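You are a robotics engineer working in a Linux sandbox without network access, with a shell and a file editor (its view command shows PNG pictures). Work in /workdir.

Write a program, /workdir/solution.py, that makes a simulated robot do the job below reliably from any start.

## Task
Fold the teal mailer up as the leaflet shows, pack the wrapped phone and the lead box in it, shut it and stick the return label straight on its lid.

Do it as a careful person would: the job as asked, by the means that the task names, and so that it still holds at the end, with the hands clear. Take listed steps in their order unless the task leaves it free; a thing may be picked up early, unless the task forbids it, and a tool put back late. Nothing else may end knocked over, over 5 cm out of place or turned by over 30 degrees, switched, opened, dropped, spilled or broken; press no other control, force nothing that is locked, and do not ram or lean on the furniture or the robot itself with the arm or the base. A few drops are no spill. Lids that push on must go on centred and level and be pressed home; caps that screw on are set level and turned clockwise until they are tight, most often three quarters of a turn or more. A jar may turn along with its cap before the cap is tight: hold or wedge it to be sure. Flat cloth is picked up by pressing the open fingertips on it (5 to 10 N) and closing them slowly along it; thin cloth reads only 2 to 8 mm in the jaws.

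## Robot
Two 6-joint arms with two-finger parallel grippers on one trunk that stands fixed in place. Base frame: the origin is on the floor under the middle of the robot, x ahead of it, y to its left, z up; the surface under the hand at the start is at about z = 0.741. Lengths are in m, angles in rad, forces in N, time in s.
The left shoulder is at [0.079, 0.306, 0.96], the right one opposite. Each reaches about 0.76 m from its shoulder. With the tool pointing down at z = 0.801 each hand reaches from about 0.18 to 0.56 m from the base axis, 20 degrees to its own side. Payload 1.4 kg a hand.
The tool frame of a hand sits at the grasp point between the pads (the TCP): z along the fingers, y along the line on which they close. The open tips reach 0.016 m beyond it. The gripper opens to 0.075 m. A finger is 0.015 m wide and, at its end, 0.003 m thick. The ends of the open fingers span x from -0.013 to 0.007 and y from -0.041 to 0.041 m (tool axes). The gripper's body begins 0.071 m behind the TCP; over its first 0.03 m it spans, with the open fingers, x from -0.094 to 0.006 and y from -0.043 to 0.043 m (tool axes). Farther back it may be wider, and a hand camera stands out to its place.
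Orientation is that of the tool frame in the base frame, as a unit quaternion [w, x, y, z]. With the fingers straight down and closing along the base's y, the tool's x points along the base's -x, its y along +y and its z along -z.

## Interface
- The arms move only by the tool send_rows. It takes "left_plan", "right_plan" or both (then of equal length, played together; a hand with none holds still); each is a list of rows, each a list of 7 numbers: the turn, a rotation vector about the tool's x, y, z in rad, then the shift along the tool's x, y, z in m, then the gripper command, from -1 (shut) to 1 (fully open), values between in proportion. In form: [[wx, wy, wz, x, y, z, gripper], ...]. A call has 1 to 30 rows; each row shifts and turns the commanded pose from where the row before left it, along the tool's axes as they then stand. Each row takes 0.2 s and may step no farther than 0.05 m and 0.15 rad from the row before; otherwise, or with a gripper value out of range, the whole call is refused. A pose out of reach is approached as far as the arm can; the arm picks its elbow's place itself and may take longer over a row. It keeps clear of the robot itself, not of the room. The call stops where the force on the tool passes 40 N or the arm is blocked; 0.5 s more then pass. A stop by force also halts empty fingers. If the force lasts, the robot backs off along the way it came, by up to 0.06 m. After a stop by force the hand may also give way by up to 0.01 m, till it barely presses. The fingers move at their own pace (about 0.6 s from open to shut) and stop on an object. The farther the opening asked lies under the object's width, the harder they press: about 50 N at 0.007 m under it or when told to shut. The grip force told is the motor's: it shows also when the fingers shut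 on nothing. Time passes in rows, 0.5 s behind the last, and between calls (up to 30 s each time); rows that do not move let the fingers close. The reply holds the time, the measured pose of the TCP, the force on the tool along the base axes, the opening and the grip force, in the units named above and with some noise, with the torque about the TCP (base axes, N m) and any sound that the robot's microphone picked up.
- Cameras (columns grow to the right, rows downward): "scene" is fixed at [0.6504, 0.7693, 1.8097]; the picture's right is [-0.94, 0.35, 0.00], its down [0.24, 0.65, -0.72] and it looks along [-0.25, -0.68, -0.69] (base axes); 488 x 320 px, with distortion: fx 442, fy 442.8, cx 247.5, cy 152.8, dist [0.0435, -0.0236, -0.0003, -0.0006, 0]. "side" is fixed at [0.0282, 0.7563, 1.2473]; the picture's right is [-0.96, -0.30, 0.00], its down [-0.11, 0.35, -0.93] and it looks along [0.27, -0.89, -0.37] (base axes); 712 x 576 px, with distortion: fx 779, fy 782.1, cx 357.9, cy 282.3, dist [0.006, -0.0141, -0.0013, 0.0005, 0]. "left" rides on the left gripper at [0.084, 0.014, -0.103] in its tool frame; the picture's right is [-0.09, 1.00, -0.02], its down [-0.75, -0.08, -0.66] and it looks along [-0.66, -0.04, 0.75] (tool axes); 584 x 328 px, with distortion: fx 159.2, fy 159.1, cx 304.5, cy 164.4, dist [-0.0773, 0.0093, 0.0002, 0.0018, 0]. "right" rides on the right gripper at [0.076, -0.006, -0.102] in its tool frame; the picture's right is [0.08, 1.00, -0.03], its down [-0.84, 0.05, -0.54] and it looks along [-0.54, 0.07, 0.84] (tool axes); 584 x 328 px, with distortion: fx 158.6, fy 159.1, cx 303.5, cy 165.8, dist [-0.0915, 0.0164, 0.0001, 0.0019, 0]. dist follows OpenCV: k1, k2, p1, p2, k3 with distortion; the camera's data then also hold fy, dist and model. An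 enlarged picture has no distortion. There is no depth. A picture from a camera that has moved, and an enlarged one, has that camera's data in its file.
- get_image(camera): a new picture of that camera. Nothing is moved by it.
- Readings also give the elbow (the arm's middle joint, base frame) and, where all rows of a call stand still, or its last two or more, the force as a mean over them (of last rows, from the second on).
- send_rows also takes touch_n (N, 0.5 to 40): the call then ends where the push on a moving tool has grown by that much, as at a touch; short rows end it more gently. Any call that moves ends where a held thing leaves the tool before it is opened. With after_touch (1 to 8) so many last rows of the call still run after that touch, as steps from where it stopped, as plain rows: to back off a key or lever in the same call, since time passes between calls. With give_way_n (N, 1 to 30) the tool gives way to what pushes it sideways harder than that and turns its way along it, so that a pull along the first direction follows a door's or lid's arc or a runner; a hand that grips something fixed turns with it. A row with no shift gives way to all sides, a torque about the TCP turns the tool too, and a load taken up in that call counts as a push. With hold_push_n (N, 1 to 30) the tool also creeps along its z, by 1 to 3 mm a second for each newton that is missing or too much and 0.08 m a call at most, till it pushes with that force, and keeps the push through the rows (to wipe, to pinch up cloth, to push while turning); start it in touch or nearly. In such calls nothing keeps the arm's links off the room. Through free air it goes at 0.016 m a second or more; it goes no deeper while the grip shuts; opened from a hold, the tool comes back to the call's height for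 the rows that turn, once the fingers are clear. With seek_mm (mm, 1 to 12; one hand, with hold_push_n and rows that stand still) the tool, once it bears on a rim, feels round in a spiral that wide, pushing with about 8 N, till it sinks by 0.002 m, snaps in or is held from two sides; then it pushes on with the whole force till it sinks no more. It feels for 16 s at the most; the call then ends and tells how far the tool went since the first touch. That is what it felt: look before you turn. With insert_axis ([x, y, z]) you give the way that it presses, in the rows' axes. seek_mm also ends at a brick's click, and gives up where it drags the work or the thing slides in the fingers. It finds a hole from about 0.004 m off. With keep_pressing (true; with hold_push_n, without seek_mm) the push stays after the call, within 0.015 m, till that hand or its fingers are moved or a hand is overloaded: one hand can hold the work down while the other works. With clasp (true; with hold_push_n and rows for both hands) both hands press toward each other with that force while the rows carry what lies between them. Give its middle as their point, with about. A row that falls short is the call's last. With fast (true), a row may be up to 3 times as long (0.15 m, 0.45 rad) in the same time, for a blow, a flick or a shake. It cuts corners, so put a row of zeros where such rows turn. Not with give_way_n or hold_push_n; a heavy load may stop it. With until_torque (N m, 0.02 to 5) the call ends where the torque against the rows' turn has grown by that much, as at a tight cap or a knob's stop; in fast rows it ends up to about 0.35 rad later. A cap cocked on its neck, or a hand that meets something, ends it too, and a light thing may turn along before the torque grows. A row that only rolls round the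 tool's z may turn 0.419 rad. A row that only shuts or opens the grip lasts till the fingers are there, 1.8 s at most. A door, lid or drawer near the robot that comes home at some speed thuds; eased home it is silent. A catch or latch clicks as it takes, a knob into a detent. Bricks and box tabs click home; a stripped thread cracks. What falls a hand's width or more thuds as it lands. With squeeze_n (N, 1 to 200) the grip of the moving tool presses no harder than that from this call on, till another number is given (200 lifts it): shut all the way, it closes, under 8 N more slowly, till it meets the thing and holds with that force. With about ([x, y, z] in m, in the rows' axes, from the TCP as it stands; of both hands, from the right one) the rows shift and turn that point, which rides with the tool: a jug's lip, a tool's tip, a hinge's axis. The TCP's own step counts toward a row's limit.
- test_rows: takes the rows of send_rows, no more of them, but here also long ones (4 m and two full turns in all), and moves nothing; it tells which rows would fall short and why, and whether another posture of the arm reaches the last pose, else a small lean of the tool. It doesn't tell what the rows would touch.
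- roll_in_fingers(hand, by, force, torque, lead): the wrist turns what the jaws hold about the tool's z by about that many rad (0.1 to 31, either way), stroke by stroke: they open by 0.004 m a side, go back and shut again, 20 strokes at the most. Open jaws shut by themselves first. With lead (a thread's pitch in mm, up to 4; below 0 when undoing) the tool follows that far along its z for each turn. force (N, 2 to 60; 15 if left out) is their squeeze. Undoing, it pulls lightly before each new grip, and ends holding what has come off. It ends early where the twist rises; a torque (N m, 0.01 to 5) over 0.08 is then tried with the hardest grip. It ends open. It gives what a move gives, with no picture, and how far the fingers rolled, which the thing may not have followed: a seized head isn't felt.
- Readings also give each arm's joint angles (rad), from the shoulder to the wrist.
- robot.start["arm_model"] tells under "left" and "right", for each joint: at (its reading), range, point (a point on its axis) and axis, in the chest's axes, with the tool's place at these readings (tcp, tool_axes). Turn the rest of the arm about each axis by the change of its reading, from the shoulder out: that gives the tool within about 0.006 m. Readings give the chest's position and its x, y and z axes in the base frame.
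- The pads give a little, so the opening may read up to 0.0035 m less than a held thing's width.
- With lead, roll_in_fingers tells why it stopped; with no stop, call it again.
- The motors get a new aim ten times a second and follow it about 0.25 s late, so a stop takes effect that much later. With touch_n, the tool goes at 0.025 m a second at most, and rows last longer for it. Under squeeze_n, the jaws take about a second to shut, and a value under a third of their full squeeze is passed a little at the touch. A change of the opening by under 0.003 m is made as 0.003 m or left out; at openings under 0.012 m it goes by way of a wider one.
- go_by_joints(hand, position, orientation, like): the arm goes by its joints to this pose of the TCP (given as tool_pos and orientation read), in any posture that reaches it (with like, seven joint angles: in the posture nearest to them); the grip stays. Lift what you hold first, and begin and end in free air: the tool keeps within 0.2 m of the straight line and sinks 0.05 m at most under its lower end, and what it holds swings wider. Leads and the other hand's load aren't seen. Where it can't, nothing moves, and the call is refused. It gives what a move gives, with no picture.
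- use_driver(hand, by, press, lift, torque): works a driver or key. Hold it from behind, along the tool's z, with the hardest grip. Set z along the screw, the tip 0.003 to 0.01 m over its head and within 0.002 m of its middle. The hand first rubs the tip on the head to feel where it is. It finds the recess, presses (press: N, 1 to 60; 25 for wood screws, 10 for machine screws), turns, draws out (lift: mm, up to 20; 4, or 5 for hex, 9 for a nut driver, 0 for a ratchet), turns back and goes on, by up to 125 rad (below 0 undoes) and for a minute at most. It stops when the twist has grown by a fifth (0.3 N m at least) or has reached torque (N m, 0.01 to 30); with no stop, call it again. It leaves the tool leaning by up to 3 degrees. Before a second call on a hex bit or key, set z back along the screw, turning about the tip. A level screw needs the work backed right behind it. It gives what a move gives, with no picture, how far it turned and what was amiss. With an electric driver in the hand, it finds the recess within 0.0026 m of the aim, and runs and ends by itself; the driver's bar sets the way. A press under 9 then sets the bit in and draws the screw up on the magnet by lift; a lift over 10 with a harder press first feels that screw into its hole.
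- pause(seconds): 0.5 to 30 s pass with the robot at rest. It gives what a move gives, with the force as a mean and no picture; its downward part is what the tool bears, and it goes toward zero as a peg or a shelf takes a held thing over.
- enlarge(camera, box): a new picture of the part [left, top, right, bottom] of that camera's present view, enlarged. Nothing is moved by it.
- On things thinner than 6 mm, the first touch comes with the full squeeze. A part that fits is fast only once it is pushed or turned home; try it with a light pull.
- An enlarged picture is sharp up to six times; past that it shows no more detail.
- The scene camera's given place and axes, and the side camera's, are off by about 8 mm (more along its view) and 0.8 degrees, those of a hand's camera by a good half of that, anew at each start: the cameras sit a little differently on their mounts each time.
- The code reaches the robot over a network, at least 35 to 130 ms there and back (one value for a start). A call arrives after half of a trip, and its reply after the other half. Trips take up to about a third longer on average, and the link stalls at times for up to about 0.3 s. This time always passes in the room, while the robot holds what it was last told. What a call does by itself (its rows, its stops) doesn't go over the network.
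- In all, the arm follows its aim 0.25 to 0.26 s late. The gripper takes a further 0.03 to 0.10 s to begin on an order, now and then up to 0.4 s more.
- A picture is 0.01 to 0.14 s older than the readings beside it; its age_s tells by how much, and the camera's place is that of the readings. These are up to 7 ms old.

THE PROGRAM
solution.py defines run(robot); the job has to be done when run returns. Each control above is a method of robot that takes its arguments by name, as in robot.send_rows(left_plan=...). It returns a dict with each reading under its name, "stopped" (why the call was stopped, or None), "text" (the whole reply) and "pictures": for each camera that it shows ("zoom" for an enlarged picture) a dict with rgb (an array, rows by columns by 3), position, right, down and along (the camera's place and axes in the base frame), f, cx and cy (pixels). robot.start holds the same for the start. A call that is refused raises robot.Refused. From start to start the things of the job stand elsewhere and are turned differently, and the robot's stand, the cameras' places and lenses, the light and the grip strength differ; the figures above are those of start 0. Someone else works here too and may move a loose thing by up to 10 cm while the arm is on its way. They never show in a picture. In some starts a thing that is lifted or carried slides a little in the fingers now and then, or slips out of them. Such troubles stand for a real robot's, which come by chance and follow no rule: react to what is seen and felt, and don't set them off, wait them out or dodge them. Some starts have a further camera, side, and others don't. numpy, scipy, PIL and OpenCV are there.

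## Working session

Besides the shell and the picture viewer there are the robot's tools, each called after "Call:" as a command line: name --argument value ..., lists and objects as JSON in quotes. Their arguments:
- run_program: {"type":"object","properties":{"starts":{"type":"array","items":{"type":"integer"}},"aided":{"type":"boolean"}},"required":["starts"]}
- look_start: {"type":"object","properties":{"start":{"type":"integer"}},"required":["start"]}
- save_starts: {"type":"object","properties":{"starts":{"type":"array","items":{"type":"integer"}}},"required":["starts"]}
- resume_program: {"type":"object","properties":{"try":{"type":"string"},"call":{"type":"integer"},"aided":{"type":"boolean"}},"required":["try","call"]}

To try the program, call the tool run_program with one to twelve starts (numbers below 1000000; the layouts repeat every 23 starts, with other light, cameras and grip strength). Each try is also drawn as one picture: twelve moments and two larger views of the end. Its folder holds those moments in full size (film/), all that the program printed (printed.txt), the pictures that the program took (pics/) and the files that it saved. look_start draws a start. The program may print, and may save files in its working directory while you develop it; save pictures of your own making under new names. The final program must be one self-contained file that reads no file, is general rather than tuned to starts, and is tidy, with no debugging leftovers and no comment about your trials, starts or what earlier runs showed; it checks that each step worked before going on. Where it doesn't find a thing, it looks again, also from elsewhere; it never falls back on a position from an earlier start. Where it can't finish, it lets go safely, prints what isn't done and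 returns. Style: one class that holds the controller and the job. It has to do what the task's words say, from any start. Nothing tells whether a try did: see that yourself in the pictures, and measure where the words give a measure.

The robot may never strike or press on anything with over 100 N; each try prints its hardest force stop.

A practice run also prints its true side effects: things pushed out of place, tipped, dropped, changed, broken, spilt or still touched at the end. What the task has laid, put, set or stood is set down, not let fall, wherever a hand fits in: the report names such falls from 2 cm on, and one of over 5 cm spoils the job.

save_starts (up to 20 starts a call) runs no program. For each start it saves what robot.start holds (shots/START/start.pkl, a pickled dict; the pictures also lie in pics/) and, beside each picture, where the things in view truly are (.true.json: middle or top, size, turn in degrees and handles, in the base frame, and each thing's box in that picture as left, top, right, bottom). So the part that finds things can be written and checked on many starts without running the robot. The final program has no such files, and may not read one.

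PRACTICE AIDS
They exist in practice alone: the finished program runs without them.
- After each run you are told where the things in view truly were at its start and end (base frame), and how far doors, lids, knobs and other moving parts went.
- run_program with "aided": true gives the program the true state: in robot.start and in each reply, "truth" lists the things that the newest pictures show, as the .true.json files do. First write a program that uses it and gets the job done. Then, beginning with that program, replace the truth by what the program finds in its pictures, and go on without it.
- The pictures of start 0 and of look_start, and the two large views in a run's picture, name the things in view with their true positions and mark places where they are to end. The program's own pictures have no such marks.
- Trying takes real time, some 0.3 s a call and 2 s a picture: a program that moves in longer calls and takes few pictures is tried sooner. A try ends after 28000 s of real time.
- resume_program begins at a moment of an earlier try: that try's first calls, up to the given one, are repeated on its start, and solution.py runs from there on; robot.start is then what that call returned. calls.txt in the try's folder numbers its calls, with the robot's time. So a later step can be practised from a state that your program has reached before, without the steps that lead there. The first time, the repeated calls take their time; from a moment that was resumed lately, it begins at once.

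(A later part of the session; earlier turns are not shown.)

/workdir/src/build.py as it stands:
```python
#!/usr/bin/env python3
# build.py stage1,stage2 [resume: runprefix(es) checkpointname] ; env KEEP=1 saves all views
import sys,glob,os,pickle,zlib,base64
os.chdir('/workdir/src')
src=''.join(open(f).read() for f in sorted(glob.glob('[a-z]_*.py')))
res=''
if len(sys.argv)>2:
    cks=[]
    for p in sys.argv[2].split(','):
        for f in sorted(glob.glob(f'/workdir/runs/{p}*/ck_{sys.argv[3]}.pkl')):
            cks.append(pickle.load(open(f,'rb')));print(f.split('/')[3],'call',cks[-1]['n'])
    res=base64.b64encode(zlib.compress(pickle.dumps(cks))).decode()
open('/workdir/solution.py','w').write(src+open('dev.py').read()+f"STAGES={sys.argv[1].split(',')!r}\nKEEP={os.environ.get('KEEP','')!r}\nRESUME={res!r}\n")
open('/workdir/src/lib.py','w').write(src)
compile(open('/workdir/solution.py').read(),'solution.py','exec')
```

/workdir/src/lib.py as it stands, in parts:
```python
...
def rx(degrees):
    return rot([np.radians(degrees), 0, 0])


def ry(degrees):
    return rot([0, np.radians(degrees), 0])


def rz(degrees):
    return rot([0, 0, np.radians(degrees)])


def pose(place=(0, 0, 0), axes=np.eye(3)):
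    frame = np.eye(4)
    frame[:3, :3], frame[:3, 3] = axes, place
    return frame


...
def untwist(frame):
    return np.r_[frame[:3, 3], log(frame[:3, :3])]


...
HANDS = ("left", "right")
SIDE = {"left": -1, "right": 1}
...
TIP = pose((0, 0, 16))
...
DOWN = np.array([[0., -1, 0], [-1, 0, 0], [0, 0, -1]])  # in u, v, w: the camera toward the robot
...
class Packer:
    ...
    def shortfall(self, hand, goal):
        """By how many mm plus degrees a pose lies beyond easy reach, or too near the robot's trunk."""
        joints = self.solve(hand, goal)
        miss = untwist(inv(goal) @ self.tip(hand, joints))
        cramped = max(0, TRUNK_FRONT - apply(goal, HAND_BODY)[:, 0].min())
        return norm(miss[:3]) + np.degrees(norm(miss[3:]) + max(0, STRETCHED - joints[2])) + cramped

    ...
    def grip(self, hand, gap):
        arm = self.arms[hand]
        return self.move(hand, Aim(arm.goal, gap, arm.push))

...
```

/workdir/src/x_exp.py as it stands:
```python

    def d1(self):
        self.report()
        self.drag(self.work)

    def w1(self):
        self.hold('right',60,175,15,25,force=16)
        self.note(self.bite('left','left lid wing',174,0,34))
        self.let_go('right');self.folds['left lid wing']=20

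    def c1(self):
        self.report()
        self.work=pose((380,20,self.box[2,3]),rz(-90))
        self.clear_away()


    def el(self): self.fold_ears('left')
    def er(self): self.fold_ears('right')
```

```bash
cd /workdir/src; cat c_see.py d_things.py; cat off.py
```

```text
    # ------------------------------------------------------------ sight

    @staticmethod
    def camera_pose(picture):
        return pose(1e3 * np.array(picture["position"]), squared([picture[k] for k in ("right", "down", "along")]))

    def eye(self, hand):
        arm = self.arms[hand]
        return self.tip(hand) @ arm.mount @ twist(arm.errors[4])

    def view(self, hand, points=None):
        """An undistorted picture from a hand's camera, enlarged to hold the given points."""
        f, centre, size = self.arms[hand].lens
        middle, half = size / 2, size / 2
        if points is not None:
            seen = apply(inv(self.eye(hand)), points)
            pixels = np.clip(f * seen[:, :2] / np.maximum(seen[:, 2:], 10) + centre, 0, size)
            half = size * np.clip(((np.ptp(pixels, axis=0) / 2 + 12) / size).max(), 0.1, 0.5)
            middle = np.clip((pixels.min(0) + pixels.max(0)) / 2, half, size - half)
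        box = np.round(np.r_[middle - half, middle + half]).astype(int).tolist()
        picture = self.robot.enlarge(camera=hand, box=box)["pictures"]["zoom"]
        rgb = cv2.GaussianBlur(picture["rgb"].astype(np.float32), (0, 0), 0.7)
        return View(self.eye(hand), picture["f"], np.array([picture["cx"], picture["cy"]]), rgb,
                    rgb @ np.float32([-1.25, 0.5, 0.5]))

    @staticmethod
    def project(view, points):
        seen = apply(inv(view.pose), points)
        return view.f * seen[..., :2] / np.maximum(seen[..., 2:], 1) + view.centre

    @staticmethod
    def sample(image, pixels, outside=np.nan):
        """An image's values at an array of pixels."""
        grid = np.float32(pixels).reshape(-1, pixels.shape[-2], 2)
        values = cv2.remap(image, grid, None, cv2.INTER_LINEAR, borderValue=(outside,) * 3)
        return values.reshape(pixels.shape[:-1] + image.shape[2:])

    @staticmethod
    def teal_mask(view):
        return view.teal > 5 + 0.2 * view.rgb[..., 1:].mean(2)

    def outline(self, names=NAMES, box=None, folds=None):
        """Points along the edges of some of the mailer's panels."""
        chosen = np.isin(EDGES.panel, [NAMES.index(name) for name in names])
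        frames = ((self.box if box is None else box) @ panel_frames(self.folds if folds is None else folds))
        frames = frames[EDGES.panel[chosen]]
        return np.einsum("nij,nj->ni", frames[:, :3, :3], EDGES.place[chosen]) + frames[:, :3, 3]

    def visible_edges(self, view, box, folds):
        """The edge points that a view should show: places, pixels, outward normals there, panels."""
        frames = box @ panel_frames(folds)
        back = inv(frames)
        eyes = (back @ view.pose[:, 3])[:, :3]
        face = np.sign(eyes[EDGES.panel, 2])
        bent = np.array([folds[name] for name in NAMES])[EDGES.hinge] > 35
        broad = abs(eyes[EDGES.panel, 2]) > 0.15 * norm(eyes[EDGES.panel] - EDGES.place, axis=1)
        keep = broad & ((EDGES.hinge == 0) | bent & (face < 0))
        panel = EDGES.panel[keep]
        axes = frames[panel, :3, :3]
        place, tangent, outward = (np.einsum("nij,nj->ni", axes, vectors[keep])
                                   for vectors in (EDGES.place, EDGES.tangent, EDGES.outward))
        place += frames[panel, :3, 3] + CARD * face[keep, None] * axes[:, :, 2]
        local = place @ back[:, :3, :3].transpose(0, 2, 1) + back[:, None, :3, 3]
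        share = eyes[:, None, 2] / (eyes[:, None, 2] - local[..., 2] + 1e-9)
        pierced = panel_at(eyes[:, None] + share[..., None] * (local - eyes[:, None]))
        hidden = ((share > 0) & (share < 0.997) & (pierced == np.arange(len(NAMES))[:, None])).any(0)
        pixel = self.project(view, place)
        normal = (self.project(view, place + tangent) - pixel)[:, ::-1] * (1, -1)
        normal *= np.sign(((self.project(view, place + outward) - pixel) * normal).sum(1))[:, None]
        normal /= norm(normal, axis=1)[:, None] + 1e-9
        keep = ~hidden & (pixel > 3).all(1) & (pixel < np.array(view.teal.shape[::-1]) - 4).all(1)
        return place[keep], pixel[keep], normal[keep], panel[keep]

    def edge_strength(self, view, pixel, normal, reach):
        """How much the picture looks like a teal panel's edge at offsets along the normals."""
        offsets = np.arange(-reach - 2, reach + 2.01, 0.5)
        line = pixel[:, None] + offsets[:, None] * normal[:, None]
        aside = normal[:, None, ::-1] * (1.5, -1.5)
        teal = sum(self.sample(view.teal, line + k * aside) for k in (-1, 0, 1)) / 3
        inside = teal[:, :-8]
        drop = (teal[:, 2:-6] + teal[:, 3:-5] - teal[:, 5:-3] - teal[:, 6:-2]) / 2
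        strength = np.nan_to_num(np.maximum(drop, -0.5 * drop))
        return offsets[4:-4], strength, np.nan_to_num(inside)

    def fit(self, views, box, folds, hinges=(), slack=(15, 15, 1, 0.002, 0.002, 0.1), reaches=(16, 10, 6, 4, 3)):
        """Pull the mailer's pose and some of its folds onto the edges in the views."""
        spread = np.r_[slack, [10] * len(hinges)]
        total, folds = np.zeros(len(spread)), dict(folds)
        result = SimpleNamespace(box=box, folds=folds, count=0, share=0, information=None)
        for reach in reaches:
            matches = [self.match_edges(view, box, folds, hinges, reach) for view in views]
            slope, miss, found = (np.concatenate(part) for part in zip(*matches))
            if found.sum() < 15:
                return result
            step = np.zeros(len(spread))
            for width in (1, 0.5, 0.25, 0.2):
                weight = found / (1 + ((miss - slope @ step) / (width * reach)) ** 2) ** 2
                information = slope.T @ (slope * weight[:, None])
                step = np.linalg.solve(information + np.diag(spread ** -2.0),
                                       slope.T @ (weight * miss) - total / spread ** 2)
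            total += step
            box = box @ twist(step)
            for name, change in zip(hinges, step[6:]):
                folds[name] += change
        close = found & (abs(miss - slope @ step) < 1.5)
        return SimpleNamespace(box=box, folds=folds, count=close.sum(), share=close.mean(), information=information)

    def match_edges(self, view, box, folds, hinges, reach):
        """For each visible edge point: its pixel's rates of change, the offset of its edge, whether one was found."""
        place, pixel, normal, panel = self.visible_edges(view, box, folds)
        if not len(place):
            return np.zeros((0, 6 + len(hinges))), np.zeros(0), np.zeros(0, bool)
        offsets, strength, inside = self.edge_strength(view, pixel, normal, reach)
        peak = (strength[:, 1:-1] >= strength[:, :-2]) & (strength[:, 1:-1] > strength[:, 2:])
        contrast = (strength / (abs(inside) + 15) * (inside > 6))[:, 1:-1] * peak
        best = (np.minimum(contrast, 0.3) * (1 - 0.5 * abs(offsets[1:-1]) / reach)).argmax(1)
        rows = np.arange(len(best))
        before, top, after = (strength[rows, best + k] for k in range(3))
        miss = offsets[best + 1] + np.clip(0.25 * (before - after) / np.minimum(before - 2 * top + after, -1e-6), -1, 1)
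        motions = [np.broadcast_to(axis, place.shape) for axis in box[:3, :3].T]
        motions += [np.cross(axis, place - box[:3, 3]) for axis in box[:3, :3].T]
        frames = box @ panel_frames(folds)
        for name in hinges:
            index, (_, hinge, outward, _) = NAMES.index(name), PANELS[name]
            axis = np.radians(frames[index, :3, :3] @ (outward[1], -outward[0], 0))
            motions.append(np.cross(axis, place - apply(frames[index], (*hinge, 0))) * CARRIES[index, panel, None])
        moved = self.project(view, place + 1e-4 * np.array(motions))
        return 1e4 * ((moved - pixel) * normal).sum(2).T, miss, contrast[rows, best] > 0.07

    def search(self, views, box, reach, turn):
        """The place near a pose where the mailer, folded as it is, best covers the teal in the views."""
        grid = np.array(list(product(np.arange(-205, 210, 15), np.arange(-110, 280, 15), [0])), float)
        grid = grid[panel_at(grid) < 255]
        frames = panel_frames(self.folds)[panel_at(grid)]
        skin = np.einsum("nij,nj->ni", frames[:, :3, :3], grid) + frames[:, :3, 3]
        masks = [np.float32(np.where(self.teal_mask(view), 1, 0.5 * (view.rgb.max(2) < 60))) for view in views]
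        for _ in range(3):
            shifts = np.array(list(product(*[np.linspace(-reach, reach, 13)] * 2, [0])))
            options = []
            for angle in np.linspace(-turn, turn, 11):
                turned = box @ pose(axes=rz(angle))
                points = apply(turned, skin) + shifts[:, None]
                cover = sum(self.sample(mask, self.project(view, points), 0.5).mean(1)
                            for view, mask in zip(views, masks))
                options.append((cover.max(), pose(shifts[cover.argmax()]) @ turned))
            box = max(options, key=lambda option: option[0])[1]
            reach, turn = reach / 4, turn / 3.5
        return box

    def scan(self, views, name, low, high):
        """The fold of one hinge, within a range, that the views support best."""
        angles, scores = np.arange(low, high + 1, 2.0), []
        for angle in angles:
            score = 0
            for view in views:
                _, pixel, normal, panel = self.visible_edges(view, self.box, {**self.folds, name: angle})
                mine = CARRIES[NAMES.index(name), panel]
                if mine.any():
                    _, strength, inside = self.edge_strength(view, pixel[mine], normal[mine], 3)
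                    score += (np.minimum((strength / (abs(inside) + 15) * (inside > 6)).max(1), 0.2) - 0.07).sum()
            scores.append(score)
        return angles[np.convolve(scores, [1, 2, 1], "same").argmax()]

    def look(self, *names, hands=HANDS):
        """Find the mailer and its folds anew; the named hinges are searched over their whole range."""
        points = np.vstack([self.outline(folds={**self.folds, **dict.fromkeys(names, angle)}) for angle in (0, 90)])
        return self.interpret([self.view(hand, points) for hand in hands], names)

    def interpret(self, views, names):
        loose = [name for name in NAMES if self.folds[name] or name in names]
        found = self.fit(views, self.box, self.folds, loose)
        self.box, self.folds = self.level(found.box), found.folds
        for name in names:
            self.folds[name] = self.scan(views, name, -9, 135)
        found = self.fit(views, self.box, self.folds, loose, reaches=(8, 5, 3))
        self.box, self.folds = self.level(found.box), found.folds
        return found

    def level(self, box):
        return pose((*box[:2, 3], self.box[2, 3]), rz(heading(box)))

    # ------------------------------------------------------------ calibration

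    def sight_blank(self, hand, guess):
        """The flat blank's pose as one hand's camera sees it, with what is needed to calibrate by it."""
        view = self.view(hand, apply(guess, 1.25 * EDGES.place))
        slack = (50, 50, 50, 0.1, 0.1, 0.2)
        found = self.fit([view], guess, self.folds, slack=slack, reaches=(30, 20, 12, 8, 5, 3, 3))
        if found.share < 0.6:
            again = self.fit([view], self.search([view], guess, 130, 40), self.folds, slack=slack,
                             reaches=(30, 20, 12, 8, 5, 3, 3))
            found = max(found, again, key=lambda result: result.count)
        if found.count < 100 or found.share < 0.45:
            return None
        joints = self.read_joints(hand)
        noise = 0.3 * inv(found.information) + np.diag([0.3] * 3 + [0.001] * 3) ** 2
        return SimpleNamespace(box=found.box, seen=inv(view.pose) @ found.box, joints=joints,
                               terms=self.error_terms(hand, joints, self.arms[hand].sense),
                               weight=np.linalg.cholesky(inv(noise)).T)

    def fit_errors(self, hand, sights):
        """The arm's errors and the blank's pose that explain the sights best, and each sight's misfit."""
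        arm = self.arms[hand]

        def unpack(x):
            return x[:30].reshape(5, 6) * ERROR_SIZE, self.box @ twist(x[30:] * (50, 50, 50, 0.003, 0.003, 0.2))

        def misfits(x):
            errors, box = unpack(x)
            mount = arm.mount @ twist(errors[4])
            eyes = [self.chain(hand, s.joints + (errors[:4] * s.terms).sum(0))[0] @ mount for s in sights]
            return np.array([s.weight @ untwist(inv(eye @ s.seen) @ box) for eye, s in zip(eyes, sights)])

        x = np.zeros(36)
        for loss in ("linear", "soft_l1"):
            x = least_squares(lambda x: np.r_[misfits(x).ravel(), x], x, loss=loss, f_scale=3, max_nfev=6).x
        return (*unpack(x), np.sqrt((misfits(x) ** 2).mean(1)))

    def calibrate(self):
        """Find the blank, and each arm's errors from views of it in many postures."""
        self.move_both({hand: [self.rest_pose(hand)] for hand in HANDS}, 200)
        self.box = self.search([self.view(hand) for hand in HANDS], self.box, 240, 70)
        postures = [(130, 60, 150, 20, 0, 0), (190, 20, 75, 10, 0, 30), (60, 40, 110, -5, 5, 0),
                    (0, 70, 130, 10, 30, -15), (70, 110, 150, 35, 25, 10), (60, 50, 100, 55, 10, 0),
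                    (150, 70, 80, 50, -15, 20), (60, 70, 140, 35, -20, 70), (120, 60, 90, 10, 0, 95),
                    (40, 40, 150, 10, 30, 80), (110, 20, 90, 25, 45, 60), (170, 60, 170, 25, 10, 40)]
        blanks = {}
        for hand in HANDS:
            sign, sights = SIDE[hand], []
            anchor = np.array([np.clip(self.box[0, 3], 320, 420), np.clip(self.box[1, 3], -80, 30), self.box[2, 3]])
            for k, (u, v, w, out, back, roll) in enumerate(postures):
                axes = rz(-90) @ ry(sign * out) @ rx(back) @ rz(sign * roll) @ DOWN
                goal = pose(anchor + (v, -sign * u, w), axes)
                self.move(hand, Aim(goal, 0), goal, speed=200)
                sight = self.sight_blank(hand, sights[-1].box if sights else self.box)
                sights += [sight] if sight else []
            self.park(hand)
            self.arms[hand].errors, blanks[hand], misfit = self.fit_errors(hand, sights)
            self.note("cal", hand, len(sights), misfit.round(1), untwist(blanks[hand]).round(3))
        middle = blend(blanks["left"], blanks["right"], 0.5)
        self.box = pose(middle[:3, 3], rz(heading(middle)))
        for hand, arm in self.arms.items():
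            arm.base = self.box @ inv(blanks[hand])
            arm.goal = self.tip(hand, arm.joints)


    # ------------------------------------------------------------ loose things

    def spot(self, view, thing, around, half):
        """Poses of whatever looks like a thing's top, in a square around a point at that height."""
        steps = np.arange(-half, half + 1.0)
        grid = np.dstack([*np.meshgrid(steps, steps), np.zeros((len(steps),) * 2)]) + around
        rgb = cv2.GaussianBlur(self.sample(view.rgb, self.project(view, grid), 0), (0, 0), 0.7)
        mask = cv2.morphologyEx(thing.mark(rgb), cv2.MORPH_OPEN, np.ones((3, 3), np.uint8))
        found = []
        for contour in cv2.findContours(mask, cv2.RETR_LIST, cv2.CHAIN_APPROX_SIMPLE)[0]:
            middle, size, angle = cv2.minAreaRect(contour)
            misfit = (abs(np.sort(size)[::-1] - thing.mark_size) / np.sqrt(thing.mark_size)).max()
            if misfit < 1.7 and -cv2.contourArea(contour, True) > 0.55 * np.prod(size):
                place = around + np.r_[np.subtract(middle, half), 0]
                found.append((misfit, pose(place, rz(angle + 90 * (size[1] > size[0])))))
        return [top for _, top in sorted(found, key=lambda pair: pair[0])]

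    def survey(self, hand, things):
        """Look from one place after another till each thing has shown twice at the same spot."""
        sightings = {thing: [] for thing in things}
        for looker, (x, y, height, out, back, roll) in product((hand, OTHER[hand]), LOOKOUTS):
            sign, table = SIDE[looker], self.box[2, 3] - CARD
            axes = rz(-90) @ ry(sign * out) @ rx(back) @ rz(sign * roll) @ DOWN
            self.fly(looker, Aim(pose((x, -sign * y, table + height), axes), OPEN), height)
            view = self.view(looker)
            for thing, before in list(sightings.items()):
                found = self.spot(view, thing, np.array([500, -sign * 230, table + thing.size[2]]), 340)
                again = [top for top in found if any(norm((top - old)[:2, 3]) < 14 for old in before)]
                before += found
                if again:
                    self.places[thing] = again[0]
                    del sightings[thing]
            if not sightings:
                return
        raise Unfinished("the " + " and the ".join(thing.name for thing in sightings) + " could not be found")

    def check_place(self, hand, thing):
        """Look closely at where a thing was; its shift since then, or None if it is gone."""
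        old = self.places[thing]
        view = self.view(hand, apply(old, lattice((-100, -80, 0), (100, 80, 0), 100)))
        found = self.spot(view, thing, old[:3, 3], 150)
        if not found:
            return None
        turn = wrap(heading(found[0]) - heading(old), 180)
        self.places[thing] = pose(found[0][:3, 3], rz(heading(old) + turn))
        return norm((found[0] - old)[:2, 3]) + abs(turn)

    def plan_grasp(self, thing, goal):
        """The best way to carry a thing: its cost, the hand's pose against the thing, and the thing's last pose."""
        top, options = self.places[thing], []
        other = LEAD_BOX if thing is PHONE else PHONE
        for flip, pitch, tilt in product((0, 180), (0, -15, 15, -30, 30), (0, -10, 10)):
            grasp = pose((0, 0, 5 + abs(tilt) / 3 - thing.size[2]), rz(flip) @ rx(180 + tilt) @ ry(pitch))
            cost = self.shortfall("left", top @ grasp) + abs(pitch) / 30 + abs(tilt) / 5
            if cost < 12:
                for end in (goal, goal @ pose(axes=rz(180))):
                    options.append((cost + self.shortfall("left", end @ grasp), grasp, end))
        shifted = [(cost + abs(shift) / 20, pose((shift, 0, 0)) @ grasp, end)
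                   for cost, grasp, end in options for shift in (0, -15, 15, -28, 28)]
        cramped = [max(0, 8 - clearance(self.bulk(Aim(top @ grasp, thing.size[1] + 17)), self.places[other], other.size))
                   for _, grasp, _ in shifted]
        return min([(cost + tight / 2, *rest) for (cost, *rest), tight in zip(shifted, cramped)],
                   key=lambda option: option[0], default=(np.inf, None, None))

    def pull_nearer(self, thing):
        """Draw a thing that lies too far away toward the shoulder, with the fingertips on its top."""
        top = self.places[thing]
        away = (top[:3, 3] - self.arms["left"].points[0]) * (1, 1, 0)
        bearing = np.degrees(np.arctan2(away[1], away[0]))
        spots = [pose(top[:3, 3], rz(bearing - 90) @ rx(lean) @ rz(-90) @ DOWN) for lean in range(20, 60, 5)]
        spot = min(spots, key=lambda frame: round(self.shortfall("left", raised(frame, 30))))
        shift = pose(-away / norm(away) * np.clip(norm(away) - 470, 50, 130))
        self.fly("left", Aim(raised(spot, 25), 0), 70)
        self.move("left", spot, Aim(spot, 0, (0, 0, -7)), Aim(shift @ spot, 0, (0, 0, -7)), shift @ spot,
                  raised(shift @ spot, 60), speed=50)
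        self.survey("left", [thing])

    def holds(self, hand, thing):
        return abs(self.opening(hand) - thing.size[1]) < 11

    def carry(self, thing, goal, height):
        """Take a thing to a pose with the left hand, its underside passing at a height; False if that failed."""
        hand, wide = "left", thing.size[1] + 17
        for _ in range(3):
            _, grasp, end = self.plan_grasp(thing, goal)
            if grasp is None:
                self.pull_nearer(thing)
                return False
            self.fly(hand, Aim(self.places[thing] @ grasp @ pose((0, 0, -70)), OPEN), height + 50)
            shift = self.check_place(hand, thing)
            if shift is None:
                self.survey(hand, [thing])
            elif shift < 20:
                break
        top = self.places[thing]
        self.move(hand, Aim(raised(top @ grasp, 30), wide))
        self.settle(hand, 2)
        self.move(hand, top @ grasp, speed=50)
        self.limit_squeeze(hand, thing.squeeze)
        self.grip(hand, thing.size[1] - 18)
        self.wait(0.5)
        self.note('grasp', thing.name, untwist(grasp), self.opening(hand))
        level = self.box[2, 3] + height + thing.size[2]
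        path = [raised(frame @ grasp, level - frame[2, 3]) for frame in (top, end)]
        held = self.holds(hand, thing) and self.move(hand, *path, speed=120) and self.holds(hand, thing)
        if held:
            self.settle(hand, 2)
            held = self.move(hand, end @ grasp, speed=60) and self.holds(hand, thing)
        self.grip(hand, self.opening(hand) + 10 if held else wide)
        self.move(hand, self.arms[hand].goal @ pose((0, 0, -75)))
        self.grip(hand, OPEN)
        self.places[thing] = end
        if not held or self.check_place(hand, thing) is None:
            self.survey(hand, [thing])
            return False
        return True

    def clear_away(self):
        """Set the phone and the lead box down to the left of where the mailer will be folded."""
        self.survey("left", [PHONE, LEAD_BOX])
        front, left = np.clip(self.box[0, 3] - 70, 310, 420), self.work[1, 3] + 280
        spots = lattice((front, left + 75, self.box[2, 3] - CARD), (front + 100, left + 175, self.box[2, 3] - CARD), 20)
        for _ in range(7):
            plans = []
            for thing, other in ((PHONE, LEAD_BOX), (LEAD_BOX, PHONE)):
                top = self.places[thing]
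                if footprint(top, thing.size)[:, 1].min() < left - 10 or top[0, 3] > 560:
                    goals = [pose(spot + (0, 0, thing.size[2]), rz(90)) for spot in spots]
                    taken = np.vstack([footprint(self.places[other], other.size), self.outline()])
                    goal = min(goals, key=lambda goal: 20 * max(0, 35 - clearance(taken, goal, thing.size))
                               + goal[1, 3] + abs(goal[0, 3] - front - 100 * (thing is PHONE)) / 2)
                    plans.append((self.plan_grasp(thing, goal)[0] + top[0, 3] / 200, thing, goal))
            if not plans:
                return
            self.carry(*min(plans, key=lambda plan: plan[0])[1:], 35)
            self.things()
        raise Unfinished("the phone and the lead box could not be moved off the blank")
import pickle,glob,sys,numpy as np,cv2
sys.path.insert(0,'/workdir/src')
from lib import *
np.set_printoptions(suppress=True, linewidth=220, precision=1)
def job(run,name):
    f=sorted(glob.glob(f'/workdir/runs/{run}*/ck_{name}.pkl'))[0]
    j=Packer.__new__(Packer);j.__dict__.update(pickle.load(open(f,'rb'))['d']);j.note=print;return j
def mkview(t):
    rgb=cv2.imdecode(t[3],1).astype(np.float32);return View(t[0],t[1],t[2],rgb,rgb@np.float32([-1.25,.5,.5]))
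G=np.array(list(product(np.arange(-208,210,6.),np.arange(-112,280,6.),[0])));G=np.vstack([G[panel_at(G)<255],EDGES.place-0.6*EDGES.outward]);GP=panel_at(G);G,GP=G[GP<255],GP[GP<255]
def skin(j,folds=None):
    f=(j.box@panel_frames(folds or j.folds))[GP];return np.einsum('nij,nj->ni',f[:,:3,:3],G)+f[:,:3,3]
def sbox(p,lo,hi):
    b=abs(p-np.add(lo,hi)/2)-np.subtract(hi,lo)/2;return norm(np.maximum(b,0),axis=1)+np.minimum(b.max(1),0)
def sdf(T,gap,pts):
    p=apply(inv(T),pts);d=-p[:,2];Z=[0,14,28,47,61,70,86]
    e=np.interp(d,Z,[-6,-18,-30,-47,-70,-98,-98]);t=np.minimum(np.interp(d,Z,[2.3,4.5,6.7,14,20,24,24]),max(43-gap/2,12));y=abs(p[:,1])-gap/2
    b=np.c_[np.maximum(p[:,0]-6,(e-p[:,0])*.72),np.maximum(-y if gap>1 else -9,(y-t)*.97),np.maximum(-d,d-86)]
    cyl=np.c_[norm(p[:,:2]-(-44,0),axis=1)-32,abs(d-160)-55]
    S=lambda b:norm(np.maximum(b,0),axis=1)+np.minimum(b.max(1),0)
    return dict(fin=S(b),body=np.minimum(sbox(p,(-98,-43,-108),(6,43,-86)),S(cyl)),cam=np.minimum(sbox(p,(70,-25,-150),(103,25,-112)),sbox(p,(-20,-6,-140),(75,6,-125))))
def short(n): return ''.join(w[0] for w in n.split()) if 'wing' not in n else n[0]+'W'
def rate(j,hand,aim,folds=None,lim=8):
    """short text of what is tight at an aim"""
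    out=[];gap=aim.gap or 0
    s=j.shortfall(hand,aim.pose)
    if s>.6: out.append('REACH%.0f'%s)
    B=j.bulk(Aim(aim.pose,gap));h=B[2*len(FINGER):,2].min()-j.box[2,3]
    if h<lim: out.append('table%.0f'%h)
    for k,d in sdf(aim.pose,gap,skin(j,folds)).items():
        for i,n in enumerate(NAMES):
            m=d[GP==i].min()
            if m<(lim if k!='fin' else lim/2): out.append('%s/%s%.0f'%(k[0],short(n),m))
    o=j.arms[OTHER[hand]];m=min(d.min() for d in sdf(o.goal,o.gap,B).values())
    if m<20: out.append('OTHER%.0f'%m)
    seg=lambda h,q:np.vstack([np.linspace(a,b,12) for P in [j.chain(h,q)[1]] for a,b in zip(P[2:],P[3:])])
    m=norm(seg(hand,j.solve(hand,aim.pose))[:,None]-seg(OTHER[hand],j.solve(OTHER[hand],o.goal)),axis=2).min()
    if m<110: out.append('ARMS%.0f'%m)
    return ' '.join(out)
class Dry(Packer):
    def read_joints(s,h): return s.arms[h].joints
    def send(s,p): return True
    def wait(s,t): pass
    def limit_squeeze(s,*a): pass
    def shot(s,*a,**k): pass
    def where(s,*a,**k): pass
    snap=report=things=where
    def ang(s,n): return 0
    def opening(s,h): return s.arms[h].gap
    def look(s,*names,**k):
        for n in names: s.folds[n]=88
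    def against(s,hand,name,angle,*a,**k):
        r=Packer.against(s,hand,name,angle,*a,**k);s.memo[r.pose.tobytes()]={name:angle};return r
    def track(s,hand,aim,count):
        m=s.memo.get(aim.pose.tobytes(),{})
        r=rate(s,hand,Aim(aim.pose,s.arms[hand].gap if aim.gap is None else aim.gap),{**s.folds,**m})
        if r and r!=s.last: print(' ',hand[0],(apply(inv(s.box),aim.pose[:3,3])*(SIDE[hand],1,1)).round().astype(int),*[round(x) for x in m.values()],r)
        s.last=r
        try: return Packer.track(s,hand,aim,count)
        except Unfinished: s.arms[hand].goal=aim.pose;s.arms[hand].joints=s.solve(hand,aim.pose);print('  UNREACHABLE');return []
def dry(run,name,X=400,Y=0,yaw=-90,**folds):
    j=job(run,name);j.__class__=Dry;j.memo={};j.last='';j.box=pose((X,Y,j.box[2,3]),rz(yaw))
    for n in NAMES: j.folds[n]=folds.get(short(n),0)
    for h,a in j.arms.items(): a.goal=j.rest_pose(h);a.joints=j.solve(h,a.goal);a.push=np.zeros(3)
    return j
```

Call:
resume_program --try "023_start14" --call 56 --aided true

```text
start 14: the program ran to its end; ended at 267 s after 119 calls; force stops 0; side effects: mailer is still touched; picture: runs/041_start14/film.png
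truly, at the start (base frame, m): teal mailer middle [0.36, -0.04, 0.737], turned -100.0 degrees; wrapped phone middle [0.601, 0.161, 0.744], turned -140.0 degrees; teal mailer inside top [0.364, -0.041, 0.738], turned -100.0 degrees; lead box middle [0.392, 0.243, 0.745], turned -154.0 degrees; return label middle [0.521, -0.296, 0.811], turned -110.0 degrees; teal mailer left front ear middle [0.297, 0.085, 0.737], turned to -0.0 degrees (shut 90.0, open 0.0); teal mailer right outer wall middle [0.339, -0.159, 0.737], turned to -0.0 degrees (shut 90.0, open 0.0); teal mailer right front ear middle [0.258, -0.137, 0.737], turned to -0.0 degrees (shut 90.0, open 0.0); teal mailer left wall top middle [0.386, 0.109, 0.737], turned to 0.0 degrees (shut 90.0, open 0.0); teal mailer right wall top middle [0.334, -0.189, 0.737], turned to 0.0 degrees (shut 90.0, open 0.0); teal mailer left outer wall middle [0.381, 0.078, 0.737], turned to -0.0 degrees (shut 90.0, open 0.0); teal mailer left inner wall middle [0.391, 0.139, 0.737], turned to 0.0 degrees (shut 90.0, open 0.0); teal mailer front wall middle [0.277, -0.026, 0.737], turned to 0.0 degrees (shut 90.0, open 0.0); teal mailer right inner wall middle [0.329, -0.22, 0.737], turned to 0.0 degrees (shut 90.0, open 0.0); teal mailer right back ear middle [0.423, -0.166, 0.737], turned to 0.0 degrees (shut 90.0, open 0.0); teal mailer back wall middle [0.444, -0.055, 0.737], turned to -0.0 degrees (shut 90.0, open 0.0)
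truly, at the end (base frame, m): teal mailer middle [0.383, 0.009, 0.737], turned -107.0 degrees; wrapped phone middle [0.4, 0.385, 0.744], turned -90.0 degrees; teal mailer inside top [0.387, 0.007, 0.738], turned -107.0 degrees; lead box middle [0.302, 0.38, 0.745], turned -90.0 degrees; return label middle [0.521, -0.296, 0.811], turned -110.0 degrees; teal mailer front wall middle [0.303, 0.033, 0.737], turned to 0.0 degrees (shut 90.0, open 0.0); teal mailer left front ear middle [0.337, 0.141, 0.737], turned to 0.0 degrees (shut 90.0, open 0.0); teal mailer left outer wall middle [0.419, 0.123, 0.737], turned to 0.0 degrees (shut 90.0, open 0.0); teal mailer back wall middle [0.463, -0.016, 0.746], turned to 18.6 degrees (shut 90.0, open 0.0); teal mailer left wall top middle [0.428, 0.153, 0.737], turned to 0.1 degrees (shut 90.0, open 0.0); teal mailer left back ear middle [0.495, 0.093, 0.745], turned to -0.8 degrees (shut 90.0, open 0.0); teal mailer right outer wall middle [0.348, -0.106, 0.737], turned to 0.1 degrees (shut 90.0, open 0.0); teal mailer right front ear middle [0.271, -0.075, 0.737], turned to 0.0 degrees (shut 90.0, open 0.0); teal mailer left inner wall middle [0.437, 0.183, 0.737], turned to -0.0 degrees (shut 90.0, open 0.0); teal mailer right back ear middle [0.429, -0.124, 0.745], turned to 0.1 degrees (shut 90.0, open 0.0); teal mailer right wall top middle [0.339, -0.136, 0.737], turned to 0.2 degrees (shut 90.0, open 0.0)
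truly, parts that move: teal mailer left front ear turns from 90 (shut) to 0 (open) degrees: -0 at the start, -0 to -0 on the way, 0 at the end; teal mailer right outer wall turns from 90 (shut) to 0 (open) degrees: -0 at the start, -0 to 0.1 on the way, 0.1 at the end; teal mailer right front ear turns from 90 (shut) to 0 (open) degrees: -0 at the start, -0 to -0 on the way, 0 at the end; teal mailer left wall top turns from 90 (shut) to 0 (open) degrees: 0 at the start, 0 to 0.2 on the way, 0.1 at the end; teal mailer right wall top turns from 90 (shut) to 0 (open) degrees: 0 at the start, 0 to 0.2 on the way, 0.2 at the end; teal mailer left outer wall turns from 90 (shut) to 0 (open) degrees: -0 at the start, -0 to -0 on the way, 0 at the end; teal mailer left inner wall turns from 90 (shut) to 0 (open) degrees: 0 at the start, 0 to 0 on the way, -0 at the end; teal mailer front wall turns from 90 (shut) to 0 (open) degrees: 0 at the start, 0 to 0.1 on the way, 0 at the end
```

```bash
cd /workdir; dev/L 40
```

```text
# 041_start14
[56 t66 c0] gauge [ 5.  -2.6 -2.4]
[56 t66 c0]  [365. -43.] -100.0 err [0. 0.] 0.0 tilt 0
[69 t87 c1] grasp lead box [  0.    0.  -15.    0.    3.1   0. ] 40.300000000000004
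[76 t98 c2] things lead (306,376) 88 err (-1,-1) -2 wrap (599,165) 41 err (-7,6) 1
[87 t113 c2] grasp wrapped phone [  0.    0.  -12.    0.    2.6   0. ] 58.0
[96 t125 c2] things lead (306,376) 88 err (-1,-1) -2 wrap (404,376) 90 err (-1,-6) 0
[97 t126 c2] == checkpoint c1 call 97
[97 t126 c2]  [365. -43.] -100.0 err [0. 0.] 0.0 tilt 0
[107 t147 c2] look 573 0.77 [381.  13.] -93.3 err [0. 0.] -0.3 tilt 0
[116 t157 c3] look 576 0.79 [381.  18.] -91.5 err [1. 2.] 0.5 tilt 0
[117 t158 c3] == checkpoint d1 call 117
[124 t175 c3] touch l (124.1,173.4,1.3) miss (-6,-1,1) rot 0 F (11,-3,2) gap 21.6
[134 t185 c3] 15 8:6(6) 4 16:22(21) 3 20:28(27) 3 22:31(30) 3
[135 t186 c3] 31.064714585365685
[137 t190 c3] == checkpoint w1 call 137
  !! call 139 t196 ['right_plan']  right hand out of reach, approached as far as the arm can: row 6 (row 6: the arm would meet the robot's body; short by 0.018 m and 0.052 rad)
[147 t213 c3] up l (67.3,93.6,38.1) miss (1,2,0) rot 0 F (-1,-5,1) gap 0.0 bw=20.7 l=-0.4 lW=15.3
[150 t218 c3] over 158 l (69.3,15.4,20.2) miss (1,-1,-1) rot 1 F (1,0,1) gap 0.0 bw=20.7 lW=15.3
[153 t222 c3] look 220 0.52 [378.  12.] -99.3 err [1. 0.] -0.3 tilt 0 bw=21(21) lW=15(15)
[156 t231 c4] over 178 l (68.5,8.4,4.0) miss (0,-3,-0) rot 1 F (-0,-1,2) gap 0.0 bw=15.9 lbe=-0.9 lW=15.3
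[159 t234 c4] look 220 0.52 [378.  10.] -101.9 err [ 2. -0.] 0.1 tilt 0 bw=15(16) lW=12(15)
[164 t247 c4] == checkpoint raise_back_wall call 164
[170 t260 c4] touch l (55.8,-38.4,25.4) miss (-16,72,27) rot 14 F (-1,0,0) gap 20.0 bw=18.6 lbe=-0.8
[174 t265 c4] 20 8:8(0) 65
[175 t267 c4] FAILED Unfinished('the front wall could not be lifted') [('raise_front_wall', 1009)]
```

View /workdir/runs/041_start14/film.png

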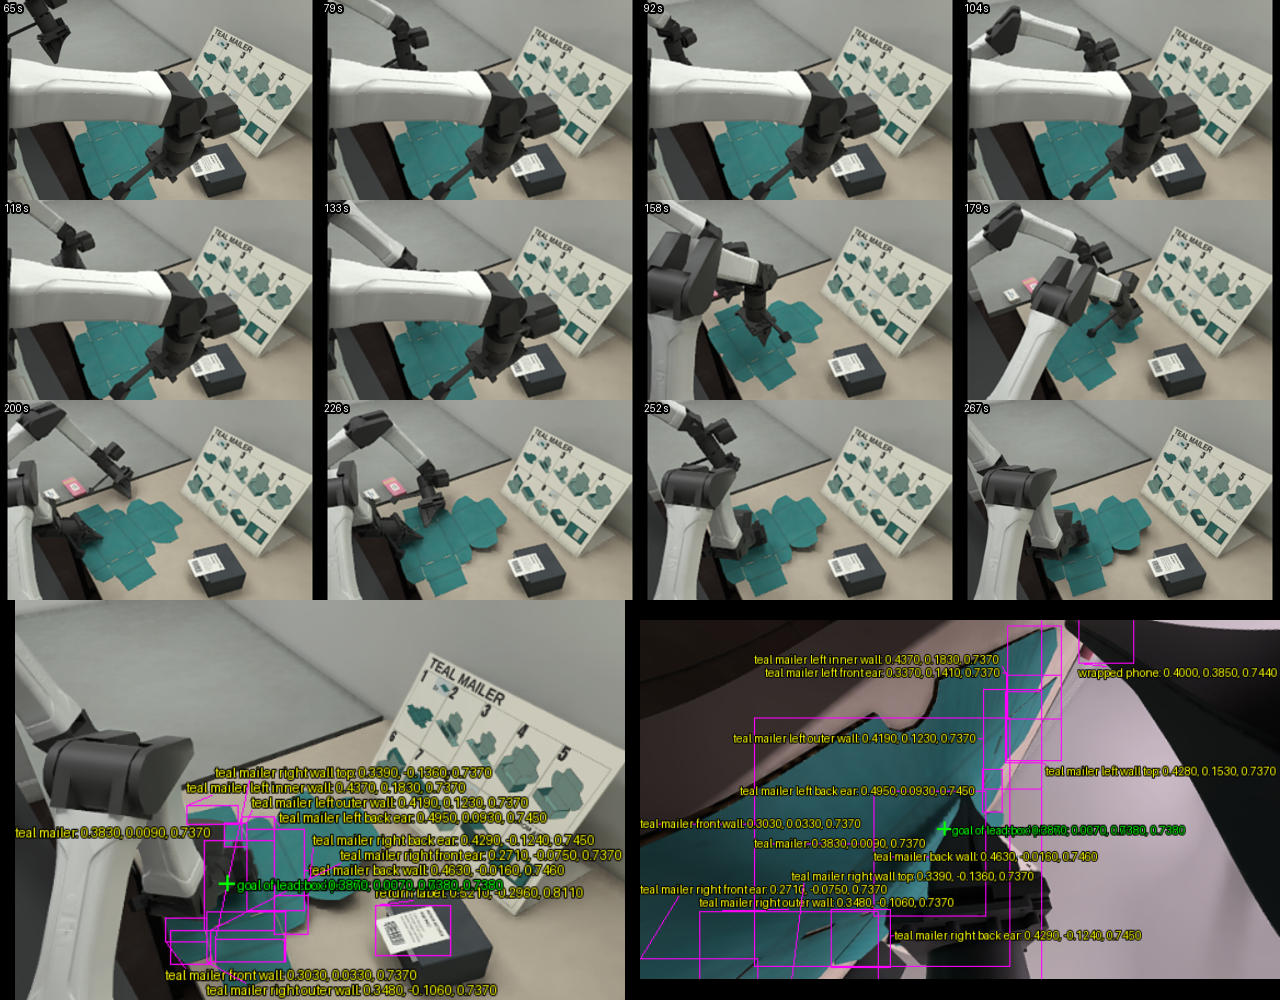

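View /workdir/view/a.png

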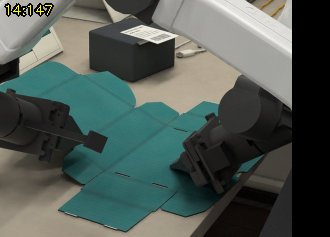

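```bash
cd /workdir; ls runs | tail -20; for r in 038 039 040; do echo $r; cat runs/${r}_*/out.txt | cut -c1-220 | tail -25; done
```

```text
025_start14
026_start14
027_start14
028_start14
029_start14
030_start19
030_start21
030_start5
030_start9
031_start14
032_start21
033_start14
034_start14
035_start14
036_start14
037_start14
038_start14
039_start14
040_start14
041_start14
038
[108 t156 c0] touch l (129.0,177.4,1.6) miss (-0,-1,1) rot 0 F (6,-7,2) gap 20.3 
[111 t162 c1] lifted l (94.4,151.4,6.9) miss (-26,-27,-24) rot 5 F (-3,6,-1) gap 20.0 lW=2.6
[112 t164 c1] False
[114 t167 c1] == checkpoint w1 call 114
[121 t181 c1] FAILED Unfinished("a place is out of the left arm's reach") [('raise_back_wall', 963), ('move', 381), ('move_both', 1056), ('move_both', 390), ('track', 415)]
039
[108 t155 c1] touch l (129.4,174.5,2.7) miss (-0,1,2) rot 0 F (6,-6,2) gap 20.3 
[116 t163 c1] 24 8:7(7) 1 16:23(23) 1 20:32(30) 2
[117 t165 c1] 31.6454102247466
[119 t168 c1] == checkpoint w1 call 119
[126 t189 c1] up l (67.2,92.7,39.2) miss (1,1,1) rot 1 F (-2,-7,2) gap 0.0 bw=66.1 l=0.4 lW=20.3
[129 t195 c1] over 158 l (70.7,31.9,29.0) miss (3,16,8) rot 3 F (2,2,3) gap 0.0 bw=140.5 lbe=-5.7 lW=19.8
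[132 t198 c1] look 212 0.52 [390. -32.] -95.7 err [-1.  1.] 0.3 tilt 0 bw=74(73) lW=19(20)
[135 t204 c1] over 180 l (65.5,28.7,26.3) miss (-2,18,23) rot 5 F (3,3,6) gap 0.0 bw=145.6 l=-4.7 lbe=-15.0 lW=11.4
[138 t207 c2] look 230 0.57 [394. -32.] -96.0 err [3. 0.] 0.0 tilt 0 bw=83(82) lbe=0(-3) lW=16(14)
[141 t213 c2] over 190 l (64.3,28.9,24.7) miss (-4,18,29) rot 4 F (2,1,8) gap 0.0 bw=144.7 l=-3.5 lbe=-13.7 lW=12.8
[144 t217 c2] look 226 0.56 [393. -32.] -96.0 err [2. 1.] -0.0 tilt 0 bw=84(84) lbe=0(-2) lW=16(14)
[147 t222 c2] over 190 l (64.0,27.7,25.3) miss (-4,17,29) rot 4 F (2,0,8) gap 0.0 bw=144.8 l=-3.7 lbe=-13.6 lW=12.5
[150 t226 c2] look 224 0.56 [393. -32.] -96.0 err [2. 1.] -0.0 tilt 0 bw=85(84) lbe=0(-2) lW=17(14)
[153 t232 c2] over 190 l (64.2,28.3,24.5) miss (-4,17,28) rot 4 F (2,-2,9) gap 0.0 bw=144.8 l=-3.6 lbe=-13.0 lW=12.6
[156 t235 c2] look 217 0.54 [394. -32.] -96.0 err [3. 0.] 0.0 tilt 0 bw=85(84) lbe=0(-2) lW=16(14)
[156 t235 c2] FAILED Unfinished('the back wall does not stay folded') [('raise_back_wall', 977), ('crease', 965)]
040
[168 t264 c2] over 178 l (65.5,-14.1,6.4) miss (-1,-2,-0) rot 1 F (1,-3,3) gap 0.0 bw=83.2 lbe=-4.0 lW=14.1 rbe=-5.2
[171 t268 c2] look 91 0.29 [395. -33.] -96.7 err [ 2. -2.] 0.3 tilt 0 fw=45(0) bw=84(83) lbe=0(-4) rbe=0(-5)
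[174 t273 c2] == checkpoint raise_front_wall call 174
[181 t290 c2] over 155 l (56.3,38.6,30.6) miss (2,-1,-3) rot 1 F (2,-2,1) gap 0.0 bw=69.2 lbe=143.8 lW=16.7 rfe=0.7 rbe=-5.2
[184 t294 c3] look 206 0.35 [395. -31.] -97.2 err [-0. -0.] -0.2 tilt 0 fw=45 bw=76 lbe=77(79) lW=0(17) rbe=0(-5)
[187 t299 c3] over 175 l (51.0,55.1,30.3) miss (2,-1,-3) rot 1 F (1,-3,2) gap 0.0 bw=64.2 lbe=162.8 lW=16.7 rfe=0.7 rbe=-5.2
[190 t303 c3] look 186 0.33 [395. -31.] -97.4 err [-0.  0.] -0.4 tilt 0 fw=45 bw=71 lbe=95(91) lW=0(17) rbe=0(-5)
  !! call 193 t307 ['left_plan']  left hand out of reach, approached as far as the arm can: row 8 (row 8: the arm would meet the robot's body; short by 0.03 m and 0.0 rad)
  !! call 194 t308 ['left_plan']  left hand out of reach, approached as far as the arm can: row 1 (row 1: the arm would meet the robot's body; short by 0.019 m and 0.035 rad)
[198 t317 c3] over 155 l (76.8,-65.0,136.5) miss (21,-2,98) rot 2 F (-0,2,1) gap 0.0 bw=64.2 lbe=91.2 rfe=0.7 rbe=-5.2
[201 t320 c3] look 315 0.44 [396. -30.] -96.8 err [1. 0.] 0.2 tilt 0 fw=46(0) bw=65(64) lfe=45(0) lbe=90 rbe=0(-5)
[204 t329 c3] over 175 l (71.7,-72.1,129.1) miss (22,-1,99) rot 2 F (0,0,2) gap 0.0 bw=64.2 lbe=91.2 rfe=0.7 rbe=-5.2
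[207 t333 c4] look 299 0.43 [396. -32.] -96.9 err [ 1. -1.] 0.1 tilt 0 fw=45(0) bw=65(64) lfe=45(0) lbe=90 rbe=0(-5)
[211 t337 c4] == checkpoint el call 211
[218 t351 c4] over 155 r (53.6,54.4,37.0) miss (-0,2,0) rot 0 F (1,-2,2) gap 0.0 bw=67.2 lbe=91.0 lW=16.7 rbe=-4.3
[221 t354 c4] look 53 0.13 [372.   3.] -100.7 err [  2. -38.] 6.3 tilt 0 fw=45(0) bw=66 lfe=45(0) lbe=89(91) lW=0(17) rbe=63(-4)
[224 t364 c4] over 175 r (47.1,62.4,31.7) miss (-2,-1,-0) rot 1 F (2,-2,1) gap 0.0 bw=67.4 lbe=91.0 rbe=-4.5
[227 t367 c4] look 345 0.71 [377.  35.] -101.0 err [-0.  1.] 0.0 tilt 0 fw=45 bw=68 lfe=45(0) lbe=95(91) lW=0(17) rbe=87(-4)
  !! call 230 t372 ['right_plan']  right hand out of reach, approached as far as the arm can: row 9 (row 9: the arm would meet the robot's body; short by 0.019 m and 0.0 rad)
  !! call 231 t373 ['right_plan']  right hand out of reach, approached as far as the arm can: row 1 (row 1: the arm would meet the robot's body; short by 0.019 m and 0.035 rad)
  !! call 232 t374 ['right_plan']  right hand out of reach, approached as far as the arm can: row 4 (row 4: the arm would meet the robot's body; short by 0.006 m and 0.0 rad)
  !! call 233 t375 ['right_plan']  right hand out of reach, approached as far as the arm can: row 1 (row 1: the arm would meet the robot's body; short by 0.008 m and 0.017 rad)
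[235 t376 c4] over 155 r (114.0,-167.2,26.2) miss (58,-105,-12) rot 23 F (-1,-0,-2) gap 0.0 bw=67.4 lbe=91.0 lW=16.7 rfe=0.7
[238 t380 c5] look 175 0.29 [376.  35.] -101.2 err [-1.  1.] -0.2 tilt 0 fw=46(0) bw=67(67) lfe=45(0) lbe=100(91) lW=0(17) rfe=132(1) rbe=88
[242 t384 c5] == checkpoint er call 242
```

```bash
cd /workdir; ls dev; grep -l "would meet" runs/*/printed.txt runs/*/out.txt 2>/dev/null; grep -h "would meet" runs/0[012]*/printed.txt | cut -c1-400 | head -5
```

```text
L
T
c1.py
c2.py
cal_006_start13.pkl
cal_006_start14.pkl
core0.py
core1.py
e1.py
e2.py
e3.py
e4.py
e5.py
e6.py
e7.py
e8.py
f1.py
geo.py
last.sh
lay.py
mont.py
r1.py
r2.py
r3.py
summ.py
util.py
vis0.py
runs/004_start14/printed.txt
runs/008_start14/printed.txt
runs/023_start0/out.txt
runs/023_start14/out.txt
runs/033_start14/out.txt
runs/036_start14/out.txt
runs/040_start14/out.txt
runs/041_start14/out.txt
right hand would fall short: row 2, 3 (row 2: the arm would meet the robot's body; short by 0.022 m and 0.0 rad; no clear posture reaches the last pose from here)
40 (False, 'right hand would fall short: row 1 (row 1: the arm would meet the other arm; short by 0.037 m and 0.0 rad; no clear posture reaches the last pose from here; it does with the tool turned by [0.227, 0.14, 0.0] rad about the base axes)')
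0 (False, 'right hand would fall short: row 1 (row 1: the arm would meet the other arm; short by 0.074 m and 0.0 rad; no clear posture reaches the last pose from here; it does with the tool turned by [0.436, 0.279, -0.017] rad about the base axes)')
-20 (False, 'right hand would fall short: row 1 (row 1: the arm would meet the other arm; short by 0.093 m and 0.0 rad; no clear posture reaches the last pose from here)')
-40 (False, 'right hand would fall short: row 1 (row 1: the arm would meet the other arm; short by 0.112 m and 0.017 rad; no clear posture reaches the last pose from here)')
```

```bash
cd /workdir/src; cat >> x_exp.py <<'E'

    def probe(self):
        import re
        rng=np.random.default_rng(1);out=[]
        def row(a,b):
            c=untwist(inv(a@inv(TIP))@b@inv(TIP));return np.r_[c[3:],c[:3]/1e3,-1].tolist()
        def rand(h,x,y,z):
            s=SIDE[h]
            while True:
                o,b,r=rng.uniform(-10,65),rng.uniform(-25,60),rng.uniform(-20,100)
                R=rz(-90)@ry(s*o)@rx(b)@rz(s*r)@DOWN
                if R[2,2]<-0.42: return pose((x,y,z),R)
        z0=self.box[2,3]
        for h in HANDS: self.grip(h,0)
        for k in range(450):
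            h=HANDS[k%3>0]
            A=rand(h,430,SIDE[h]*rng.uniform(-200,90),z0+rng.uniform(0,150));B=pose((-260,0,0))@A
            if self.shortfall(h,A)>1: continue
            r=self.robot.test_rows(**{h+'_plan':[row(self.arms[h].command,A),row(A,B)]})
            out.append(('body',h,A,B,None,r['text']))
        for k in range(450):
            Lp=rand('left',rng.uniform(360,480),rng.uniform(-30,100),z0+rng.uniform(0,100))
            A=rand('right',Lp[0,3]+rng.uniform(-90,90),Lp[1,3]-290,z0+rng.uniform(0,100));B=pose((0,290,0))@A
            if self.shortfall('left',Lp)+self.shortfall('right',A)+self.shortfall('right',B)>1: continue
            r=self.robot.test_rows(left_plan=[row(self.arms['left'].command,Lp),row(Lp,Lp)],right_plan=[row(self.arms['right'].command,A),row(A,B)])
            out.append(('arm','right',A,B,Lp,r['text']))
        pickle.dump(out,open('probe.pkl','wb'))
E
./build.py probe 023_start14 calibrate
```

```text
023_start14 call 56
```

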